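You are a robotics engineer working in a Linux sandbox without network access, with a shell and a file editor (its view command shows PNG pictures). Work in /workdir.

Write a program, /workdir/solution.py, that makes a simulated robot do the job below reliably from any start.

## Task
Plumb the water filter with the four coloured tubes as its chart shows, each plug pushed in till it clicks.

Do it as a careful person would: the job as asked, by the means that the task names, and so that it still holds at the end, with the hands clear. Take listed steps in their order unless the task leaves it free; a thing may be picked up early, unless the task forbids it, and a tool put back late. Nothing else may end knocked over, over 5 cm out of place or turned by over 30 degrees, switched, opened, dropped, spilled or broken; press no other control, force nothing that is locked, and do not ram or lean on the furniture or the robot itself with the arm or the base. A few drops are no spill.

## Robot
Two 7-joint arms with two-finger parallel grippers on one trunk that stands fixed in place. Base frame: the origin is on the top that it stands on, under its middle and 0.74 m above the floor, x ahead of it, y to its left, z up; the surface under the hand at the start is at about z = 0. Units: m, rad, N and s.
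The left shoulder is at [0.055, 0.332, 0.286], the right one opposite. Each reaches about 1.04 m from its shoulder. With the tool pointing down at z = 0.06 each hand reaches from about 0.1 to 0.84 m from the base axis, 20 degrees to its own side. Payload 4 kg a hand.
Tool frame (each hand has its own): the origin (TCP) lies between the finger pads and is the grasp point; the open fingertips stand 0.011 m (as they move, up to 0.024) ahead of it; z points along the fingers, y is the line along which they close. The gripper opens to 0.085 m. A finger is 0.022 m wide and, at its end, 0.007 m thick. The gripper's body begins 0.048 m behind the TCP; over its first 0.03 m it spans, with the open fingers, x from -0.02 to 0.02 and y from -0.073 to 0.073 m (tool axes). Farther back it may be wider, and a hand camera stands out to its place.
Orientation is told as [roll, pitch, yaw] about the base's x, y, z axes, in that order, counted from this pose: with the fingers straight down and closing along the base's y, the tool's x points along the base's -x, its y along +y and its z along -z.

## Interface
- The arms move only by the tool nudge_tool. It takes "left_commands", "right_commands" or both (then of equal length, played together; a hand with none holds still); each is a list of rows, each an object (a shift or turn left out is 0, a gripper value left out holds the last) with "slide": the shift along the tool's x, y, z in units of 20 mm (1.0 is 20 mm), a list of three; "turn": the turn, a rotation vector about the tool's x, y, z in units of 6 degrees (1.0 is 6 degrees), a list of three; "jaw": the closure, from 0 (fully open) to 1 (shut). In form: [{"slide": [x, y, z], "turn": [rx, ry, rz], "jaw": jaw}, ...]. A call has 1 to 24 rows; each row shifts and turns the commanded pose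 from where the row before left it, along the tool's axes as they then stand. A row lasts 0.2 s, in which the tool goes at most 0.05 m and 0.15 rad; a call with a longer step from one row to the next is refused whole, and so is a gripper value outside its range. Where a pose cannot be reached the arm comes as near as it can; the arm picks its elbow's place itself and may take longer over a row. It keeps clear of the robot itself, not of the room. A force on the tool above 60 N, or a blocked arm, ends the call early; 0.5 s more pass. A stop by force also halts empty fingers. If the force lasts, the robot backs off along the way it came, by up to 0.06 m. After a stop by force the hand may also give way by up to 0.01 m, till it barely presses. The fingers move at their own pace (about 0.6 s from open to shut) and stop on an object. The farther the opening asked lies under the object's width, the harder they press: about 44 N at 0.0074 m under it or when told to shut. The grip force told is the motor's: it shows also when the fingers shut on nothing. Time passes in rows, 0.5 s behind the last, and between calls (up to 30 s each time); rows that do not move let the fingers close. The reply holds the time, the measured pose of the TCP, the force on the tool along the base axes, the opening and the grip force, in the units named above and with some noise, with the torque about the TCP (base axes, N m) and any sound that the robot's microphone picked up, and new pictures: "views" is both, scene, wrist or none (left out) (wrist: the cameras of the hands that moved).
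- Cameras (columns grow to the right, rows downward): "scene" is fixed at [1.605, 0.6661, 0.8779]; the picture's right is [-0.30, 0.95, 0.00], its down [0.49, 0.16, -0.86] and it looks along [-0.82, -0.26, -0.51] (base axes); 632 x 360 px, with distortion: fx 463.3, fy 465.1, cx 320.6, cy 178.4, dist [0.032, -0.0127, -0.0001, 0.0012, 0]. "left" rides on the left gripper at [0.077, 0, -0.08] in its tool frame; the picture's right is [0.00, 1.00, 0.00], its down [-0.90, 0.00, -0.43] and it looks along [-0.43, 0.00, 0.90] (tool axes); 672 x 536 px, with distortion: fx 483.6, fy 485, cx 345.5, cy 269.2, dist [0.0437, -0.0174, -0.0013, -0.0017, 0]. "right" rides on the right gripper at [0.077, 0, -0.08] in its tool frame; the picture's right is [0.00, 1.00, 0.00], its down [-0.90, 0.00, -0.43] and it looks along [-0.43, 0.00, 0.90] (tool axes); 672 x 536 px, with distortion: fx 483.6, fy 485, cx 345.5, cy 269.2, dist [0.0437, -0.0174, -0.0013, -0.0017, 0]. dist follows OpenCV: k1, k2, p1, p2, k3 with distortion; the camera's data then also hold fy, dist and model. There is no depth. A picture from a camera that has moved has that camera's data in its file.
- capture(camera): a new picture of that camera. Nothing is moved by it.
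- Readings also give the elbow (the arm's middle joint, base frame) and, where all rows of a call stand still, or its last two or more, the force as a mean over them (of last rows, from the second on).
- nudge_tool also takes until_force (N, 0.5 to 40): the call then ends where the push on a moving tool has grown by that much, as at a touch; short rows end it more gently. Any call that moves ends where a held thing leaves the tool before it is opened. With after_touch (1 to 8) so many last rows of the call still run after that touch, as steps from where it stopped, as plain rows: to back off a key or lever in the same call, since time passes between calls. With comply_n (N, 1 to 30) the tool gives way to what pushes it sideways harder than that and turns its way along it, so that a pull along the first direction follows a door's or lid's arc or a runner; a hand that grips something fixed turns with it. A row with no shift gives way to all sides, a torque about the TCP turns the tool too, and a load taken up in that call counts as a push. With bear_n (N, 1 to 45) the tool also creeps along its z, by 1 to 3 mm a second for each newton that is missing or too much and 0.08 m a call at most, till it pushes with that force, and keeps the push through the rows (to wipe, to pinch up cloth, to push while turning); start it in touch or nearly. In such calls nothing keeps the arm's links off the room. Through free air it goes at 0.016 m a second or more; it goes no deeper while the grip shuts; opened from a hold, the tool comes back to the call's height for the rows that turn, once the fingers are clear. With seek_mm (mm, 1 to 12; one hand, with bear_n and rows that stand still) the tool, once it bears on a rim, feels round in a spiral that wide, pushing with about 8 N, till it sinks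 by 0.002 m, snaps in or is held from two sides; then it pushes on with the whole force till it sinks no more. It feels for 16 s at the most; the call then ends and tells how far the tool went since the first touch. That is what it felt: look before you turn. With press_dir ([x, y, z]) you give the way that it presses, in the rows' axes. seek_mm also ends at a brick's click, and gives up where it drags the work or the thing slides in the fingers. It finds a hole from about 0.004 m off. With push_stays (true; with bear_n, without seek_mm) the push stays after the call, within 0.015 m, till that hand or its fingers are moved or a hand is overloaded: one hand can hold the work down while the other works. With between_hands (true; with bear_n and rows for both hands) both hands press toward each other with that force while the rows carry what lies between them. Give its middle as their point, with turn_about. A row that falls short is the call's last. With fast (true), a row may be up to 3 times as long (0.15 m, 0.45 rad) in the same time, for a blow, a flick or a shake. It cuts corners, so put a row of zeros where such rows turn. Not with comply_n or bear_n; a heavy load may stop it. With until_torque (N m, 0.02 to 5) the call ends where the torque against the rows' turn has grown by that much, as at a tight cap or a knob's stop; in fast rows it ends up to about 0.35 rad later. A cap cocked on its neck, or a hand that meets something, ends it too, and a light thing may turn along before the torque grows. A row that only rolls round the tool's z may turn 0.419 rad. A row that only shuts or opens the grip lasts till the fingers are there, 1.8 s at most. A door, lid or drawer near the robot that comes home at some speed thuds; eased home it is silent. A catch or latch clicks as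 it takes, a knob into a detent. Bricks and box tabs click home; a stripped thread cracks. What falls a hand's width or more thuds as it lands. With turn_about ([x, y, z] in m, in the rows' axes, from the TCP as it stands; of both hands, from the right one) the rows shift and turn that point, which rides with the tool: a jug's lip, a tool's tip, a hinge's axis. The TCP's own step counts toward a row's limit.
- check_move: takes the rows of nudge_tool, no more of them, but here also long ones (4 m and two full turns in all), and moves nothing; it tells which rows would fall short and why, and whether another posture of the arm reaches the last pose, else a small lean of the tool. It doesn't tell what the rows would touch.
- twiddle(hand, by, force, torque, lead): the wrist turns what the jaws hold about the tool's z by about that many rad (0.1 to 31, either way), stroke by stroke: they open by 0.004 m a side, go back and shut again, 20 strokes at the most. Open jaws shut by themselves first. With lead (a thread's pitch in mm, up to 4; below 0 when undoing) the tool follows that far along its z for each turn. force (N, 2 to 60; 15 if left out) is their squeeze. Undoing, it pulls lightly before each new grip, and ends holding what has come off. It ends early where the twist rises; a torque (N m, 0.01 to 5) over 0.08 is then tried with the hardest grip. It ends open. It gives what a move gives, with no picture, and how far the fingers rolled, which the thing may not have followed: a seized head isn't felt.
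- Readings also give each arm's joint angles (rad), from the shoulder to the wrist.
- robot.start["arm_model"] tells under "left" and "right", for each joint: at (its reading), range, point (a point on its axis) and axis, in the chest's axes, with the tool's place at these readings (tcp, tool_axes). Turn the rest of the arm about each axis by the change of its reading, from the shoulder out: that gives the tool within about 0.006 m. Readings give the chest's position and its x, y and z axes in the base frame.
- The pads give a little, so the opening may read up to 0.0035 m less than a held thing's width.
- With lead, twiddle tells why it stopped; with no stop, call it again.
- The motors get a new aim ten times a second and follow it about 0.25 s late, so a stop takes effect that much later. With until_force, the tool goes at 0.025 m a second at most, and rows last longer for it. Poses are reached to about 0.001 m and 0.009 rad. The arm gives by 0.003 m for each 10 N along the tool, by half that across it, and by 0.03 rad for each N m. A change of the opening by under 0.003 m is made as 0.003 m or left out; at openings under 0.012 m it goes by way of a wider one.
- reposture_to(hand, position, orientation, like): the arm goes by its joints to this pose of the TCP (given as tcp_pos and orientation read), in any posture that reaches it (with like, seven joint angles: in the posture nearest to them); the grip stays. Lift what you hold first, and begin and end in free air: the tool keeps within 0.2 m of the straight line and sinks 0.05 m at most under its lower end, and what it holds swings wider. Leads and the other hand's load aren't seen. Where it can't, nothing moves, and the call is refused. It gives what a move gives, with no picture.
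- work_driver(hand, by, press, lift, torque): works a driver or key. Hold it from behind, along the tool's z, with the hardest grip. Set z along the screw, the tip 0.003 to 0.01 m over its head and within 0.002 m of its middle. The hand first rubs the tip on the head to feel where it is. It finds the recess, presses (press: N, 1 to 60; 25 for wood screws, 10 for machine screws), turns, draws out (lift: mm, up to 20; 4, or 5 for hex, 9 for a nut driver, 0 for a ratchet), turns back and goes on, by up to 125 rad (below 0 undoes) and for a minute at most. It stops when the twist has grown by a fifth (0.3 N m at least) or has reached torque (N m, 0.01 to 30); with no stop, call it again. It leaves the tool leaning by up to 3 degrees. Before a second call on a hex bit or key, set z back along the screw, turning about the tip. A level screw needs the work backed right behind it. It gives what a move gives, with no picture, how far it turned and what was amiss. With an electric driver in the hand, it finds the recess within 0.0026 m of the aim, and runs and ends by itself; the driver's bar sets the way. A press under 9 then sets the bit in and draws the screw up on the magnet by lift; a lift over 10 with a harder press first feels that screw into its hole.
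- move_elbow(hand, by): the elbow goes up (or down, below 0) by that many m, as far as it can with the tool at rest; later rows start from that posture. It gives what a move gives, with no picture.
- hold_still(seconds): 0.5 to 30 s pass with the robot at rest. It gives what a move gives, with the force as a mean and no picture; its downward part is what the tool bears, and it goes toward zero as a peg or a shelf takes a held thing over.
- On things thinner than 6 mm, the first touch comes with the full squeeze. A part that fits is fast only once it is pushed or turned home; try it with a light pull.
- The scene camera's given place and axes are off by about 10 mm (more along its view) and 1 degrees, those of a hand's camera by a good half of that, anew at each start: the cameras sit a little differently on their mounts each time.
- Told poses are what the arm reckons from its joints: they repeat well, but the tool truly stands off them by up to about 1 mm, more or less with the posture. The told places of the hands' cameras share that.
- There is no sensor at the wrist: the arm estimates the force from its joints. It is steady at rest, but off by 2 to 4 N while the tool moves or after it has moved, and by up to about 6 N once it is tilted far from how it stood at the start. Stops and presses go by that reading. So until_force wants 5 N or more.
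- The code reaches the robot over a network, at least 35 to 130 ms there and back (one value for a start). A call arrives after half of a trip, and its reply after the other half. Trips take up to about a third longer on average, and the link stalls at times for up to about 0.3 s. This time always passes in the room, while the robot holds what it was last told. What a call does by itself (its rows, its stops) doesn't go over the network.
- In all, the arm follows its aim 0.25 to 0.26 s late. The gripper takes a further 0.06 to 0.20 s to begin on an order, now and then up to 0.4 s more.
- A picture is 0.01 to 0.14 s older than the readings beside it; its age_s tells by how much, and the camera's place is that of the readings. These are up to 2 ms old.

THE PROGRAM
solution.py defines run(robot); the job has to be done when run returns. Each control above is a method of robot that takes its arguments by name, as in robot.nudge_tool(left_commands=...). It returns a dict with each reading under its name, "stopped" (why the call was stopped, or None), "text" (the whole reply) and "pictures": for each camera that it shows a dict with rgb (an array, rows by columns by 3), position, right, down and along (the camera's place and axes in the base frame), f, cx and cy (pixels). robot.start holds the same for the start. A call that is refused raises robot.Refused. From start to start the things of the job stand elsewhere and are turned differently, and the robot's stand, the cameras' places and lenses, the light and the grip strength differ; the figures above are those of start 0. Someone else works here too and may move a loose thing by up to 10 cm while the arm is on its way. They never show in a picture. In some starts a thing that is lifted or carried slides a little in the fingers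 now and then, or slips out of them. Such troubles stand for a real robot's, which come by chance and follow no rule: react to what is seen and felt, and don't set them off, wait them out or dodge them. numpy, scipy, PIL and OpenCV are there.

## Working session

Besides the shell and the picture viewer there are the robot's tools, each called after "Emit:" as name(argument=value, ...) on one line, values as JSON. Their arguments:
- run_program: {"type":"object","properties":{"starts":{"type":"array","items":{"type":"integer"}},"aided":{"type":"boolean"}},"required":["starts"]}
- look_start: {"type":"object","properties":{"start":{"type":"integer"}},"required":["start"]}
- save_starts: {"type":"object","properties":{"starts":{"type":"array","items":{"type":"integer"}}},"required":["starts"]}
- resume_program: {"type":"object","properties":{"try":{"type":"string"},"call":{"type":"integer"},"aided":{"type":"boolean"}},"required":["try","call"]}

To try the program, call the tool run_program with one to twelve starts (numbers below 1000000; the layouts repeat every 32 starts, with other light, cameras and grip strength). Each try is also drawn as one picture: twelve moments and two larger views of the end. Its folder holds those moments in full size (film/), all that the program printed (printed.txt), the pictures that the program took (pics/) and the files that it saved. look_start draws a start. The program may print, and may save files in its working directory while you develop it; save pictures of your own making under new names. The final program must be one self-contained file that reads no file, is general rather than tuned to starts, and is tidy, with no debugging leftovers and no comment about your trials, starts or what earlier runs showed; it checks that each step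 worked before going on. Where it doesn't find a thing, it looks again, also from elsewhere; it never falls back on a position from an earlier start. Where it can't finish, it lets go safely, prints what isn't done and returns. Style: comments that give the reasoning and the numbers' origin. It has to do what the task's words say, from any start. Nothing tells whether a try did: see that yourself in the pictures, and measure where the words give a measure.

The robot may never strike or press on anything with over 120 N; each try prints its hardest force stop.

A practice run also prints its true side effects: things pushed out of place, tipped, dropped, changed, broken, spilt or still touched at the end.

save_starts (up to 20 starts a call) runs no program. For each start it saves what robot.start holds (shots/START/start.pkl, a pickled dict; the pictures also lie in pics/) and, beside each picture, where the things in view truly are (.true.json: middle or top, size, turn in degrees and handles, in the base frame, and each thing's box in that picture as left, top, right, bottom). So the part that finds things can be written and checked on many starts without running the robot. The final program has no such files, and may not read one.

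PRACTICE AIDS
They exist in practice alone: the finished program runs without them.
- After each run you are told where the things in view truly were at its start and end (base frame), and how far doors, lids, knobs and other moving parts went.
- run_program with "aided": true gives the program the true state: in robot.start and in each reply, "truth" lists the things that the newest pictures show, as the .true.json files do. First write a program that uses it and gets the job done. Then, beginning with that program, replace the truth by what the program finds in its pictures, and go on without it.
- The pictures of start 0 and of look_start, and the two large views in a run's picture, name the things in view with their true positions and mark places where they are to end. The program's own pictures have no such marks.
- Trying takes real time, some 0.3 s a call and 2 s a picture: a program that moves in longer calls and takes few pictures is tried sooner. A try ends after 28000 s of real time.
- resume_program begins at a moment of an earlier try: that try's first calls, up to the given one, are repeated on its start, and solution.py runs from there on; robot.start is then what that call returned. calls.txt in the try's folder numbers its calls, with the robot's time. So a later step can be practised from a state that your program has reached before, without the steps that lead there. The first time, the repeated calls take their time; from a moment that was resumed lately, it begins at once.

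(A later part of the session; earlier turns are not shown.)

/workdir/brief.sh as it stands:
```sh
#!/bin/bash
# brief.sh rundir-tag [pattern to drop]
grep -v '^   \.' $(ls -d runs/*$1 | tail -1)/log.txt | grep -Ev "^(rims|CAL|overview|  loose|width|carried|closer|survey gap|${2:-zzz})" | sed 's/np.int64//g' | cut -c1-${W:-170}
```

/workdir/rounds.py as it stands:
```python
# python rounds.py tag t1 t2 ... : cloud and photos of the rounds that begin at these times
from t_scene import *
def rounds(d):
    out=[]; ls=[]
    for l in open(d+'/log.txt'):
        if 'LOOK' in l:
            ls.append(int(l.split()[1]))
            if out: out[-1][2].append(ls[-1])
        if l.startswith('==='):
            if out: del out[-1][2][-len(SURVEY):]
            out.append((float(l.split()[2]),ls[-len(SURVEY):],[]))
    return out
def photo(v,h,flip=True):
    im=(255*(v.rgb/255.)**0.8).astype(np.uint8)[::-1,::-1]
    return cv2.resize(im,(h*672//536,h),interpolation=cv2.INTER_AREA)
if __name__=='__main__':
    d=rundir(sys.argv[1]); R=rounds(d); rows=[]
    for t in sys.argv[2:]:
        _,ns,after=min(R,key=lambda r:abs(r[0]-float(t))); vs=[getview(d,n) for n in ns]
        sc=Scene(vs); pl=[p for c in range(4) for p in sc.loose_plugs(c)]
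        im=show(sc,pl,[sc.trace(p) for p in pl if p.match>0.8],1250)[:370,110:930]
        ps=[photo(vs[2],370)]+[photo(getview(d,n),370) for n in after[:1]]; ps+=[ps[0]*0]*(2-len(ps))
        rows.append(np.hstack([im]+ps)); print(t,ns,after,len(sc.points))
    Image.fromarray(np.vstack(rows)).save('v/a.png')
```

View /workdir/v/a.png

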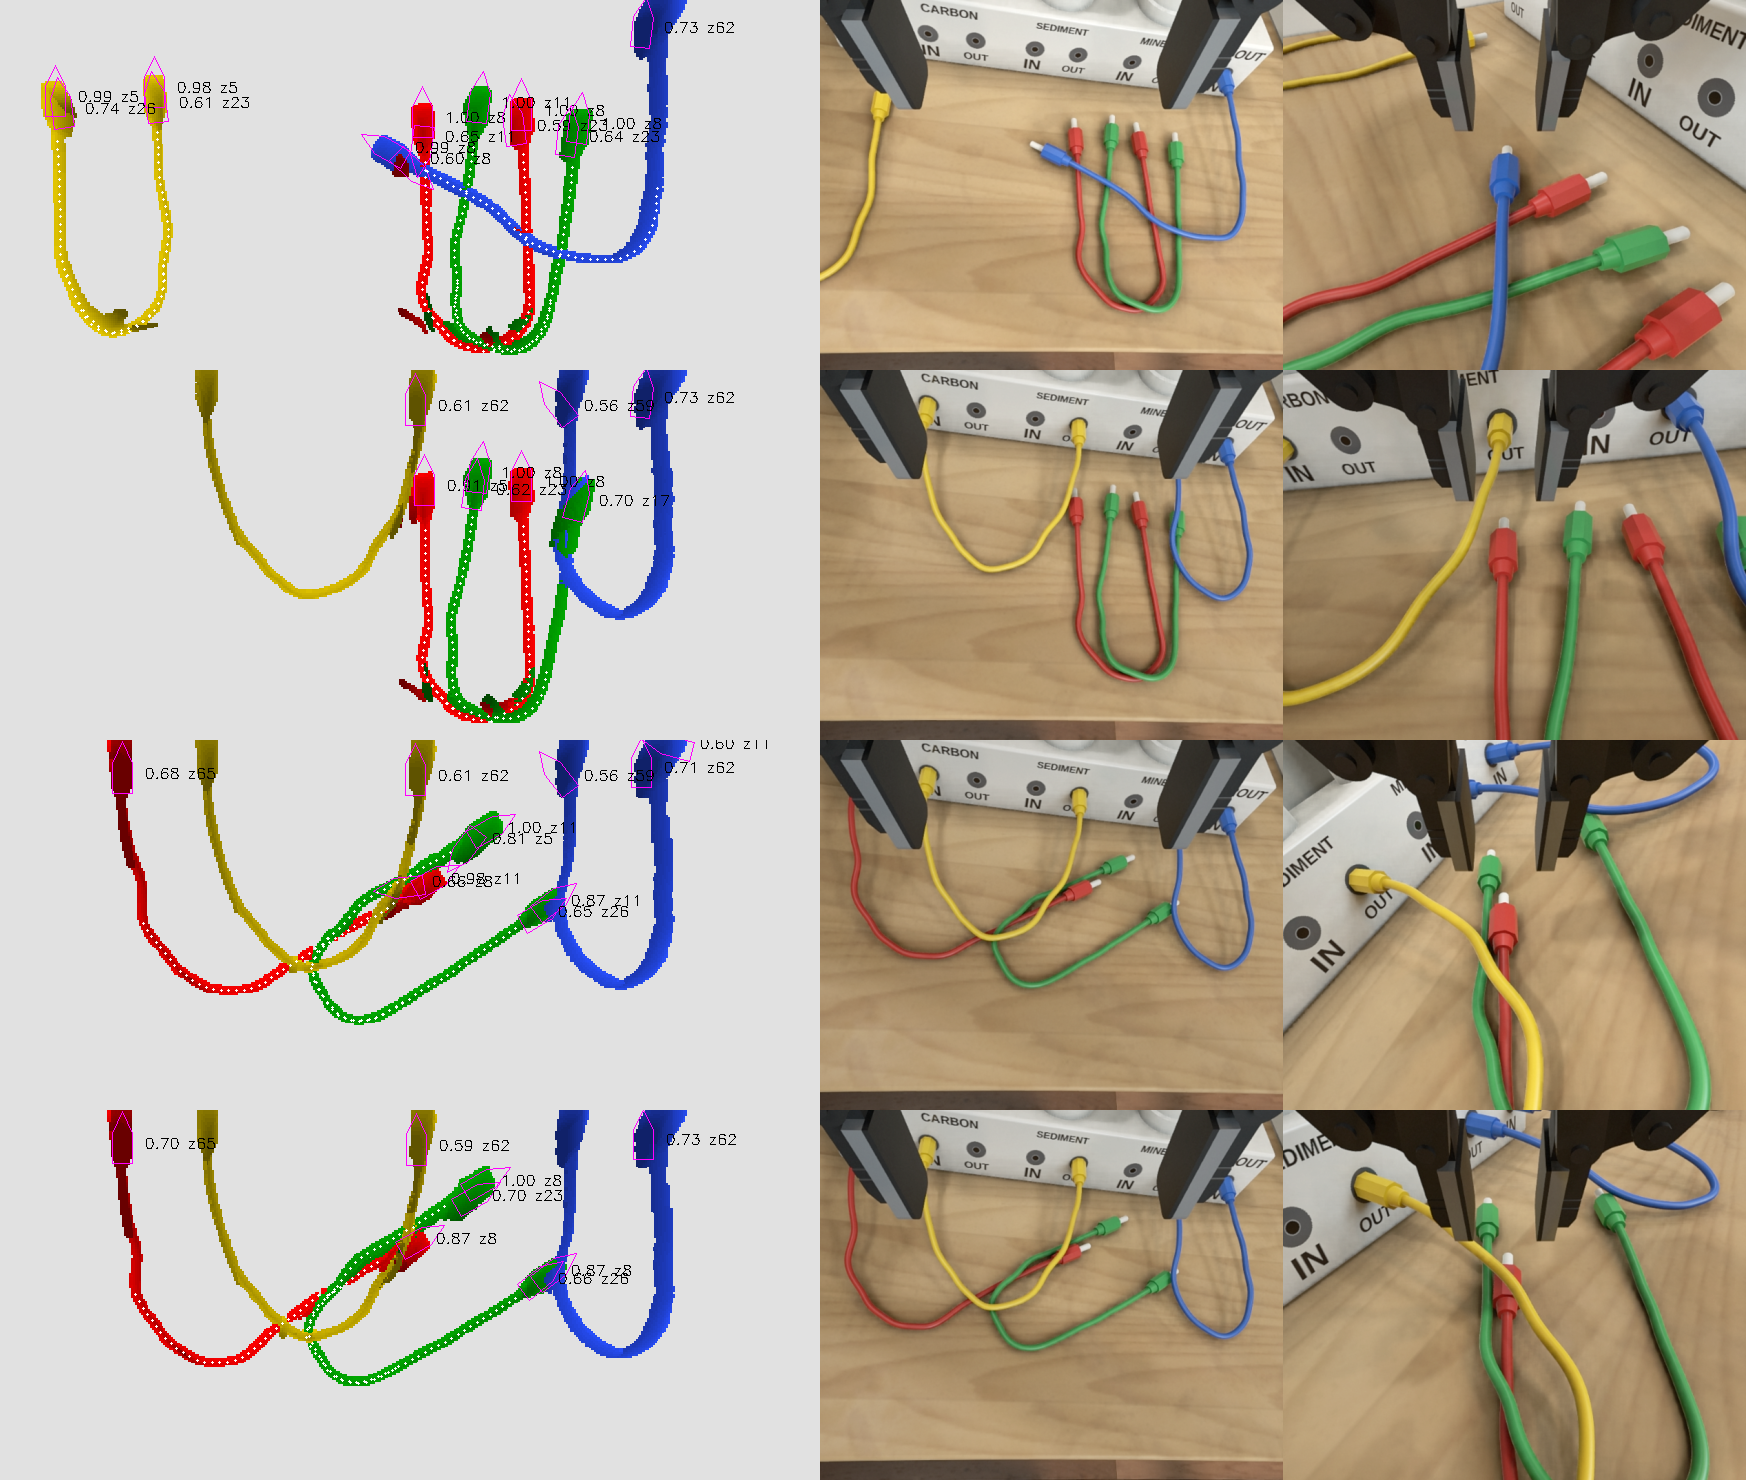

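```bash
cd /workdir && grep -A14 'free place \[0.0, -80' runs/018_start19/log.txt | sed 's/ q \[.*room/ room/' | cut -c1-200; ./brief.sh 018_start8 'before|down|touch|grip roll' | cut -c1-120; python rounds.py 018_start19 155 335 532 605
```

```text
free place [0.0, -80.0, 0.0] -14.999999999999998 cost 0.130 False
   . 84 t129 rows1 p [169.9, 85.5, 94.8] off [-0.3, -0.3, 0.9] [-0.1, -0.2, -0.0] F [1.3, -0.0, 0.4] w 0.0164 room 0.030 
   . 85 t131 rows6until_force p [168.7, 82.6, 48.3] off [0.5, -0.5, -0.8] [-0.2, -0.2, -0.0] F [0.4, 0.5, 0.7] w 0.0164 room 0.034 
   . 86 t133 rows5until_force p [167.9, 81.6, 28.6] off [0.6, -0.4, -0.6] [-0.2, -0.2, -0.0] F [0.1, -0.3, 0.4] w 0.0164 room 0.035 
down short -0.5 [0.14, -0.28, 0.4]
   . 87 t134 rows1 p [168.2, 81.3, 28.7] off [0.9, -0.7, -0.5] [0.1, 0.0, 0.1] F [0.8, -0.2, 0.6] w 0.0048 room 0.036 
width 0.0048
   . 88 t137 rows6until_force p [167.6, 81.2, 83.8] off [0.2, -0.7, -0.1] [0.1, 0.0, 0.1] F [0.4, 0.7, 0.6] w 0.0048 room 0.034 
   . 89 t140 rows8until_force p [167.5, 1.2, 83.3] off [-0.1, -0.5, -0.6] [0.0, -0.1, 0.3] F [0.4, 1.3, 1.4] w 0.0048 room 0.080 
   . 90 t143 rows11until_force p [168.1, 1.7, 29.8] off [0.5, 0.0, -0.4] [0.0, -0.1, -0.1] F [-0.4, 0.5, 0.5] w 0.0048 room 0.077 
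   . 91 t144 rows1 p [167.7, 1.9, 31.0] off [0.1, 0.2, 0.8] [0.0, -0.1, -0.0] F [-0.1, 0.4, 0.3] w 0.0156 room 0.078 
   . 92 t146 rows5 p [171.8, 5.0, 94.5] off [0.5, 0.3, 0.6] [0.0, -0.1, -0.1] F [-0.8, 0.8, 0.6] w 0.0156 room 0.079 
   . 93 t148 rows7 p [150.7, 129.9, 230.7] off [0.7, -0.1, 0.7] [-0.0, 0.2, 0.1] F [-0.1, 0.7, -1.1] w 0.0156 room 0.057 heard: thud 
   . 94 t150 rows1 p [150.3, 130.3, 230.1] off [-0.0, 0.3, -0.3] [-0.0, 0.1, 0.0] F [0.2, 0.2, -1.2] w 0.0852 room 0.057 
   . 95 LOOK
=== t 67.2 filled set() home set() [0, 0, 0, 0]
next <b 41.0 -59.4 7.5 yaw 12.9 pitch 0.6 m1.00> 7
push ['heard: snap'] ahead 24.0 [13.37, -4.88, 3.2]
=== t 138.0 filled {7} home {7} [0, 0, 0, 0]
next <b 118.2 0.1 12.3 yaw 60.1 pitch 0.4 m0.97> 6
push ['heard: snap'] ahead 20.0 [14.28, -6.36, 4.2]
=== t 188.3 filled {6, 7} home {6, 7} [0, 0, 0, 0]
next <y 163.1 -147.5 7.9 yaw -29.9 pitch -1.3 m0.99> 4
push ['heard: snap'] ahead 20.0 [13.15, -2.54, 2.6]
=== t 241.9 filled {4, 6, 7} home {4, 6, 7} [0, 0, 0, 0]
next <y 111.4 -163.2 8.3 yaw 56.4 pitch 4.8 m0.99> 1
push ['heard: snap'] ahead 16.0 [10.68, -0.07, 2.2]
=== t 293.4 filled {1, 4, 6, 7} home {1, 4, 6, 7} [0, 0, 0, 0]
next <r 120.8 46.4 7.3 yaw -2.0 pitch 0.4 m1.00> 0
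push ['heard: snap'] ahead 16.0 [13.36, -0.21, 1.3]
=== t 353.1 filled {0, 1, 4, 6, 7} home {0, 1, 4, 6, 7} [0, 0, 0, 0]
next <r 122.2 -26.8 8.4 yaw -59.5 pitch 0.9 m0.99> 3
push ['heard: snap'] ahead 19.5 [16.55, -1.84, 2.3]
=== t 409.0 filled {0, 1, 3, 4, 6, 7} home {0, 1, 3, 4, 6, 7} [0, 0, 0, 0]
next <g 93.0 173.6 8.1 yaw 34.1 pitch -0.1 m1.00> 2
TROUBLE the fingers landed on something
=== t 434.9 filled {0, 1, 3, 4, 6, 7} home {0, 1, 3, 4, 6, 7} [0, 0, 1, 0]
next <g 92.5 174.0 7.0 yaw 33.9 pitch -0.4 m0.99> 2
push ['heard: snap'] ahead 20.0 [16.48, -1.2, 3.9]
=== t 489.4 filled {0, 1, 2, 3, 4, 6, 7} home {0, 1, 2, 3, 4, 6, 7} [0, 0, 0, 0]
next <g 122.1 167.3 10.3 yaw -70.4 pitch -3.4 m1.00> 5
push [] ahead 31.3 [24.89, -10.74, 11.0]
=== t 557.7 filled {0, 1, 2, 3, 4, 5, 6, 7} home {0, 1, 2, 3, 4, 6, 7} [0, 0, 1, 0]
seated <g 15.6 94.0 39.7 yaw -0.4 pitch 0.4 m0.97> [-0.11, 0.27, -0.38]
push ['heard: snap'] ahead 12.0 [11.6, -3.96, 5.2]
=== t 585.6 filled {0, 1, 2, 3, 4, 5, 6, 7} home {0, 1, 2, 3, 4, 5, 6, 7} [0, 0, 0, 0]
RESULT [0, 1, 2, 3, 4, 5, 6, 7]
155 [95, 97, 99, 101, 103] [106, 116] 33181
335 [224, 226, 228, 230, 232] [237, 245] 34728
532 [368, 370, 372, 374, 376] [379, 387] 39924
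605 [419, 421, 423, 425, 427] [430] 37799
```

View /workdir/v/a.png

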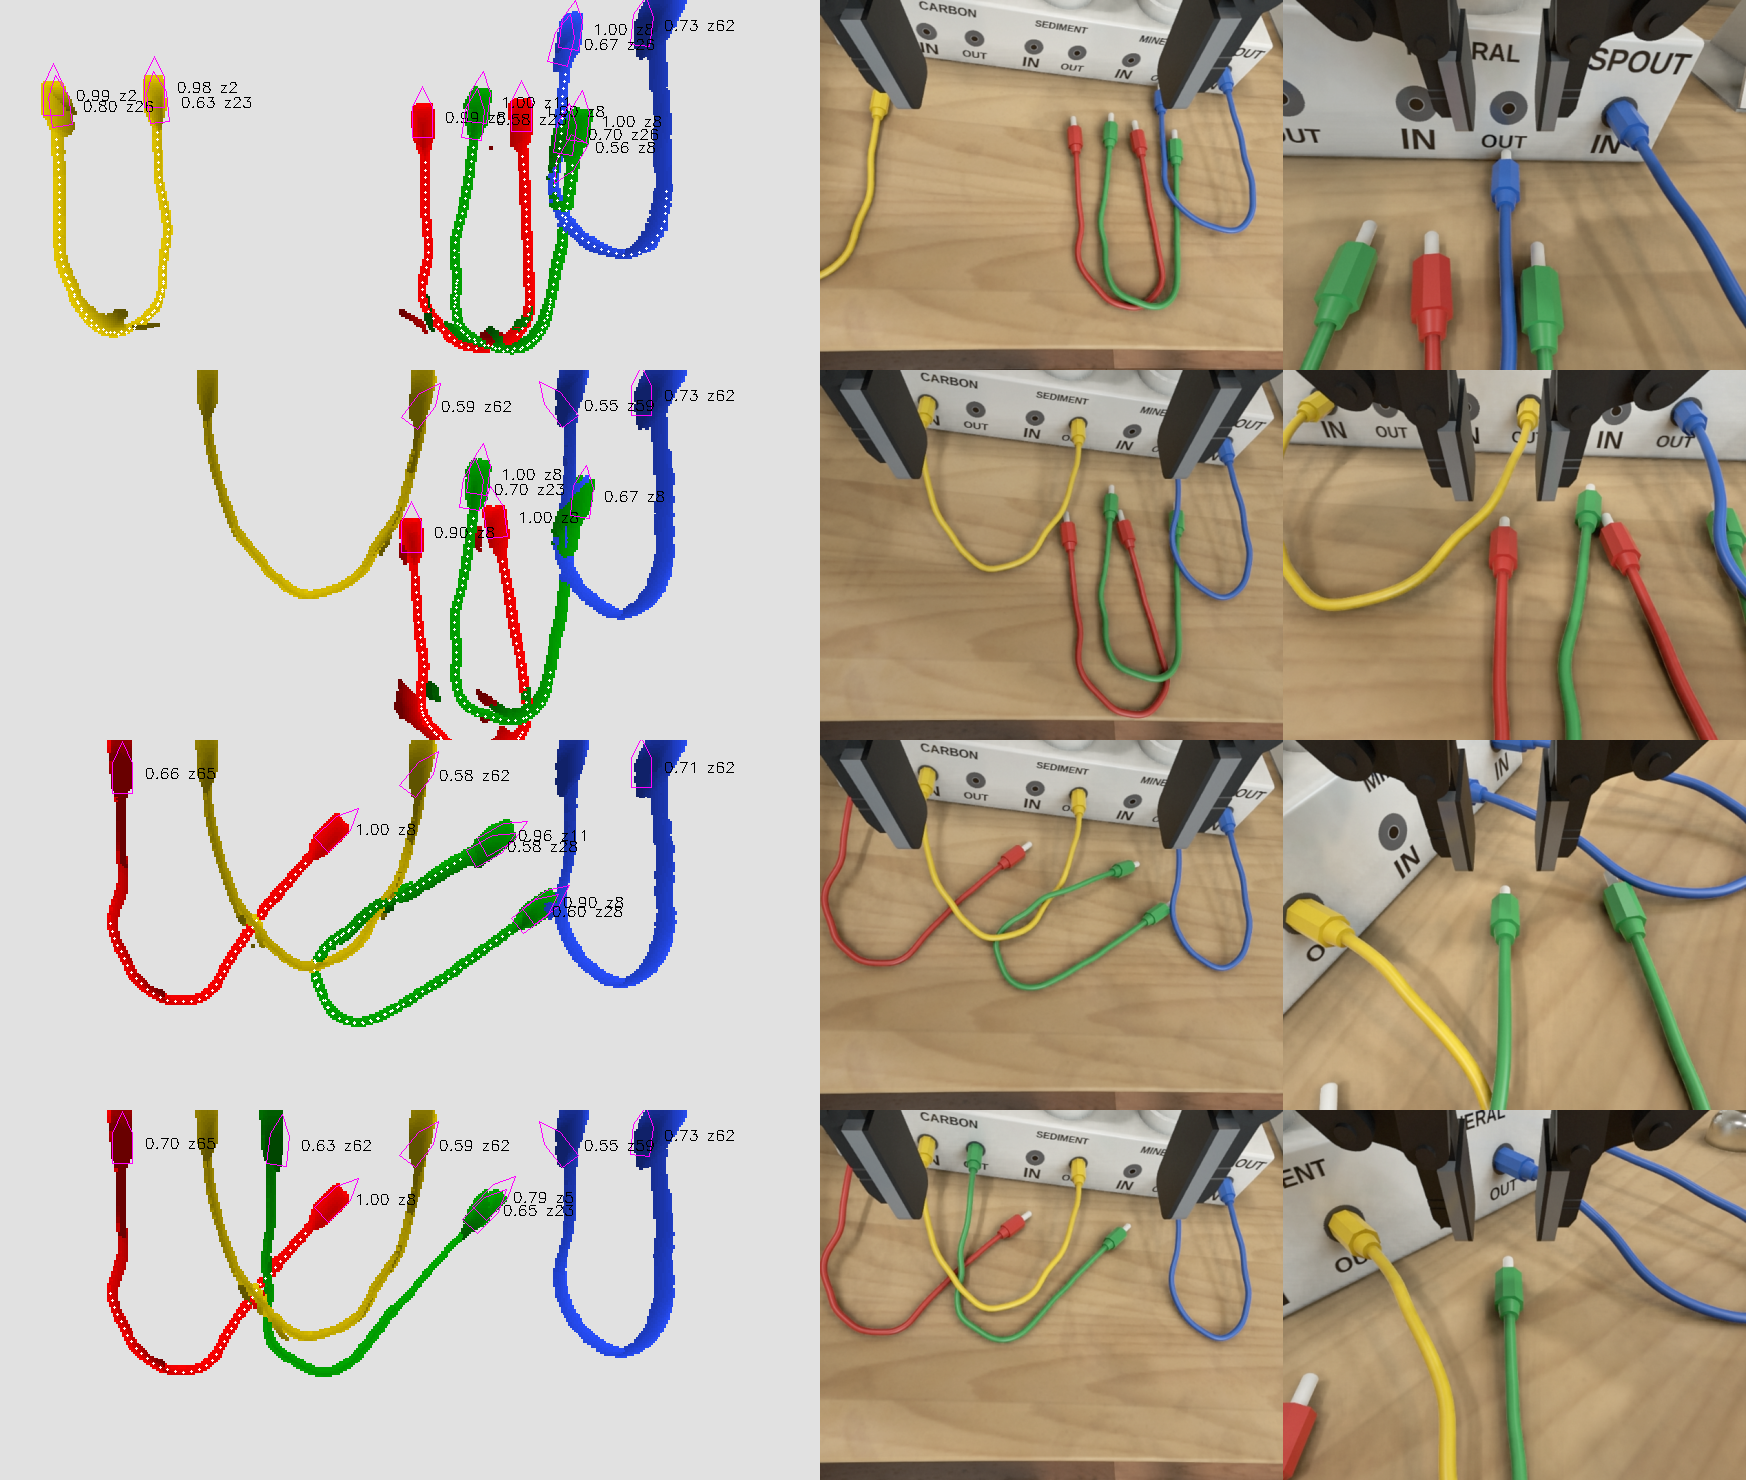

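```bash
cd /workdir && S='s/ q \[.*room/ room/'; grep -B5 'TROUBLE the fingers landed' runs/018_start8/log.txt runs/018_start19/log.txt -h | sed "$S" | cut -c1-200; grep -B20 '^push \[\]' runs/018_start8/log.txt | sed "$S" | cut -c1-180; grep -h '^before' runs/018_start8/log.txt runs/018_start19/log.txt | cut -c1-150
```

```text
grip roll 21 sink -3.8 gap 3.7
   . 278 t417 rows1 p [139.6, 167.8, 91.1] off [0.7, 0.5, 0.0] [-0.2, -0.1, -0.3] F [-0.5, -1.2, 1.0] w 0.0236 room 0.112 
   . 279 t419 rows6until_force p [116.7, 170.7, 49.9] off [-0.1, -0.9, -0.0] [0.1, 0.3, 0.2] F [-0.4, -2.4, 1.3] w 0.0236 room 0.070 
   . 280 t421 rows5until_force p [107.2, 173.1, 32.6] off [-0.2, -0.2, 0.2] [0.1, 0.3, 0.2] F [-0.7, -1.7, 1.2] w 0.0236 room 0.053 
down short 0.1 [-0.71, -1.7, 1.2]
TROUBLE the fingers landed on something
--
grip roll 0 sink 3.4 gap 1.4
   . 412 t589 rows1 p [155.9, 90.9, 93.0] off [-0.2, 0.2, 0.5] [0.2, -0.3, 0.1] F [1.2, 1.3, 0.4] w 0.0244 room 0.083 
   . 413 t592 rows7until_force p [145.5, 105.1, 45.6] off [-1.0, 0.5, -0.5] [-0.2, 0.0, -0.0] F [0.6, 0.5, 1.1] w 0.0244 room 0.070 
   . 414 t593 rows4until_force p [143.9, 108.2, 34.8] off [1.4, -2.0, 7.5] [-0.2, 0.0, -0.0] F [1.5, 0.5, 2.8] w 0.0244 room 0.060 STOP stopped in row 4 (left hand): the force on the tool changed by a
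down short 7.9 [1.49, 0.49, 2.8]
TROUBLE the fingers landed on something
carried roll 0 [-0.71, -0.99, 0.8] 0.0167
   . 344 LOOK
before <g 43.9 93.4 40.1 yaw 0.2 pitch -0.1 m0.00> seen <g 46.2 92.9 39.6 yaw 1.4 pitch 1.9 m0.78> shift [0.09, 1.0, 0.18]
   . 345 t518 rows4until_force p [39.0, 94.9, 57.0] off [-0.6, -0.4, -0.8] [-0.0, 0.1, -0.1] F [0.1, -1.0, 0.3] w 0.0167 room 0.042 
   . 346 t520 rows7until_force p [30.3, 95.0, 57.2] off [8.7, -0.4, -0.6] [0.1, -0.1, -0.3] F [0.2, -1.6, 0.7] w 0.0167 room 0.033 STOP stopped in row 7 (right hand): the force on 
touch depth 4.3 [-4.27, -0.15, -0.73] [0.21, -1.63, 0.7]
   . 347 t521 rows2 p [27.0, 94.7, 56.2] off [0.7, -0.3, 0.0] [-0.1, -0.2, 0.6] F [1.6, -1.7, -0.1] w 0.0167 room 0.029 
   . 348 t522 rows2 p [25.7, 94.3, 55.9] off [3.4, -0.6, -0.3] [-0.1, -0.3, 0.4] F [4.7, -2.1, -0.9] w 0.0167 room 0.027 
   . 349 t523 rows2 p [20.8, 94.7, 55.9] off [2.5, -0.3, -0.3] [-0.1, -0.3, 0.4] F [4.1, -2.5, -0.6] w 0.0167 room 0.023 
   . 350 t524 rows2 p [20.4, 94.6, 56.0] off [6.2, -0.4, -0.2] [-0.2, -0.5, 0.4] F [9.6, -4.0, 0.8] w 0.0167 room 0.023 
   . 351 t525 rows2 p [20.2, 94.7, 56.1] off [10.0, -0.3, -0.1] [-0.3, -0.7, 0.3] F [14.4, -5.0, 1.7] w 0.0167 room 0.021 
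   . 352 t526 rows2 p [19.7, 94.6, 56.1] off [13.5, -0.4, -0.1] [-0.4, -1.0, 0.1] F [19.2, -5.4, 2.8] w 0.0167 room 0.021 
   . 353 t527 rows2 p [17.7, 94.7, 55.4] off [14.3, -0.3, 2.7] [-0.4, -0.6, 0.1] F [20.9, -8.3, 7.2] w 0.0167 room 0.021 
   . 354 t528 rows2 p [18.2, 94.8, 54.8] off [16.3, -0.2, 5.2] [-0.4, -1.2, 0.3] F [24.8, -8.8, 10.6] w 0.0167 room 0.024 
   . 355 t529 rows1 p [18.5, 94.8, 54.4] off [15.8, -0.2, 2.3] [-0.1, -1.2, 0.3] F [22.7, -7.4, 6.4] w 0.0167 room 0.026 
   . 356 t530 rows3 p [17.5, 94.8, 55.6] off [16.9, -0.1, -1.6] [-0.1, -0.7, 0.0] F [21.4, -5.4, -1.1] w 0.0167 room 0.019 
   . 357 t531 rows2 p [16.4, 95.0, 56.7] off [18.4, -0.0, -5.1] [-0.7, -1.2, -0.0] F [24.1, -3.0, -5.1] w 0.0167 room 0.010 
   . 358 t532 rows3 p [16.7, 95.7, 55.8] off [17.7, -0.9, 0.6] [-0.2, -1.9, -0.8] F [25.0, -8.4, 4.0] w 0.0167 room 0.016 
   . 359 t533 rows4 p [17.3, 94.1, 55.4] off [17.7, 0.7, 0.2] [-0.3, -1.5, 1.0] F [23.0, -5.7, 2.7] w 0.0167 room 0.017 
   . 360 t534 rows3 p [18.1, 95.0, 54.3] off [18.3, -0.0, 3.7] [-0.4, -1.6, 0.2] F [24.9, -10.7, 11.0] w 0.0167 room 0.023 
push [] ahead 31.3 [24.89, -10.74, 11.0]
before <b 44.4 215.2 39.7 yaw -0.1 pitch 0.2 m0.00> seen <b 42.9 214.7 39.5 yaw 0.2 pitch 1.6 m0.98> shift [0.0, 0.0, 0.0]
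before <b 43.8 145.9 39.1 yaw -0.0 pitch -0.1 m0.00> seen <b 45.1 145.2 39.6 yaw 0.2 pitch -6.4 m0.86> shift [-0.02, 0.54, 0.07]
before <y 44.1 26.4 39.8 yaw -0.1 pitch -0.1 m0.00> seen <y 42.3 25.7 39.2 yaw -1.1 pitch 0.6 m0.89> shift [0.25, 0.34, -0.05]
before <y 43.8 -146.4 40.3 yaw -0.1 pitch -0.0 m0.00> seen <y 43.6 -147.4 39.7 yaw -0.3 pitch 0.7 m0.92> shift [0.22, 0.41, 0.1]
before <r 44.5 -214.6 40.2 yaw 0.2 pitch -0.0 m0.00> seen <r 41.9 -215.4 38.7 yaw 0.3 pitch 0.8 m0.94> shift [0.0, 0.0, 0.0]
before <r 44.2 -26.6 39.8 yaw -0.1 pitch 0.1 m0.00> seen <r 40.3 -27.3 38.3 yaw 0.2 pitch 1.1 m0.97> shift [0.1, 0.41, -0.09]
before <g 44.0 -94.1 39.4 yaw -0.1 pitch -0.0 m0.00> seen <g 44.8 -95.1 39.5 yaw 2.0 pitch 0.3 m0.80> shift [0.13, 0.55, -0.03]
before <g 43.9 93.4 40.1 yaw 0.2 pitch -0.1 m0.00> seen <g 46.2 92.9 39.6 yaw 1.4 pitch 1.9 m0.78> shift [0.09, 1.0, 0.18]
before <b 44.4 214.4 39.5 yaw 0.1 pitch -0.0 m0.00> seen <b 44.4 214.8 39.5 yaw 0.7 pitch 2.6 m0.96> shift [0.04, -0.14, -0.04]
before <b 45.0 146.4 40.2 yaw 0.1 pitch -0.0 m0.00> seen <b 44.2 146.2 40.2 yaw -0.3 pitch 0.5 m0.86> shift [-0.2, -0.55, -0.08]
before <y 44.0 26.0 40.1 yaw 0.1 pitch -0.1 m0.00> seen <y 43.3 26.0 40.0 yaw 0.5 pitch 0.1 m0.90> shift [0.42, -0.15, 0.12]
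before <y 43.7 -146.2 39.8 yaw -0.3 pitch 0.2 m0.00> seen <y 43.2 -146.5 39.7 yaw 0.4 pitch 0.3 m0.91> shift [0.49, -0.6, -0.11]
before <r 43.7 -215.0 38.9 yaw 0.0 pitch 0.2 m0.00> seen <r 42.7 -214.7 38.9 yaw 0.1 pitch 4.0 m0.94> shift [0.15, -0.07, -0.36]
before <g 43.7 -93.9 39.9 yaw 0.2 pitch -0.1 m0.00> seen <g 43.9 -93.8 40.3 yaw 0.1 pitch 3.2 m0.97> shift [0.23, -0.1, -0.42]
before <g 44.0 93.9 39.5 yaw -0.1 pitch -0.0 m0.00> seen <g 43.3 94.0 38.7 yaw 0.1 pitch 0.0 m0.86> shift [0.0, 0.0, 0.0]
before <r 43.7 -26.5 39.5 yaw 0.0 pitch 0.1 m0.00> seen <r 42.6 -26.4 38.9 yaw -0.2 pitch 0.5 m0.91> shift [0.32, -0.43, -0.06]
```

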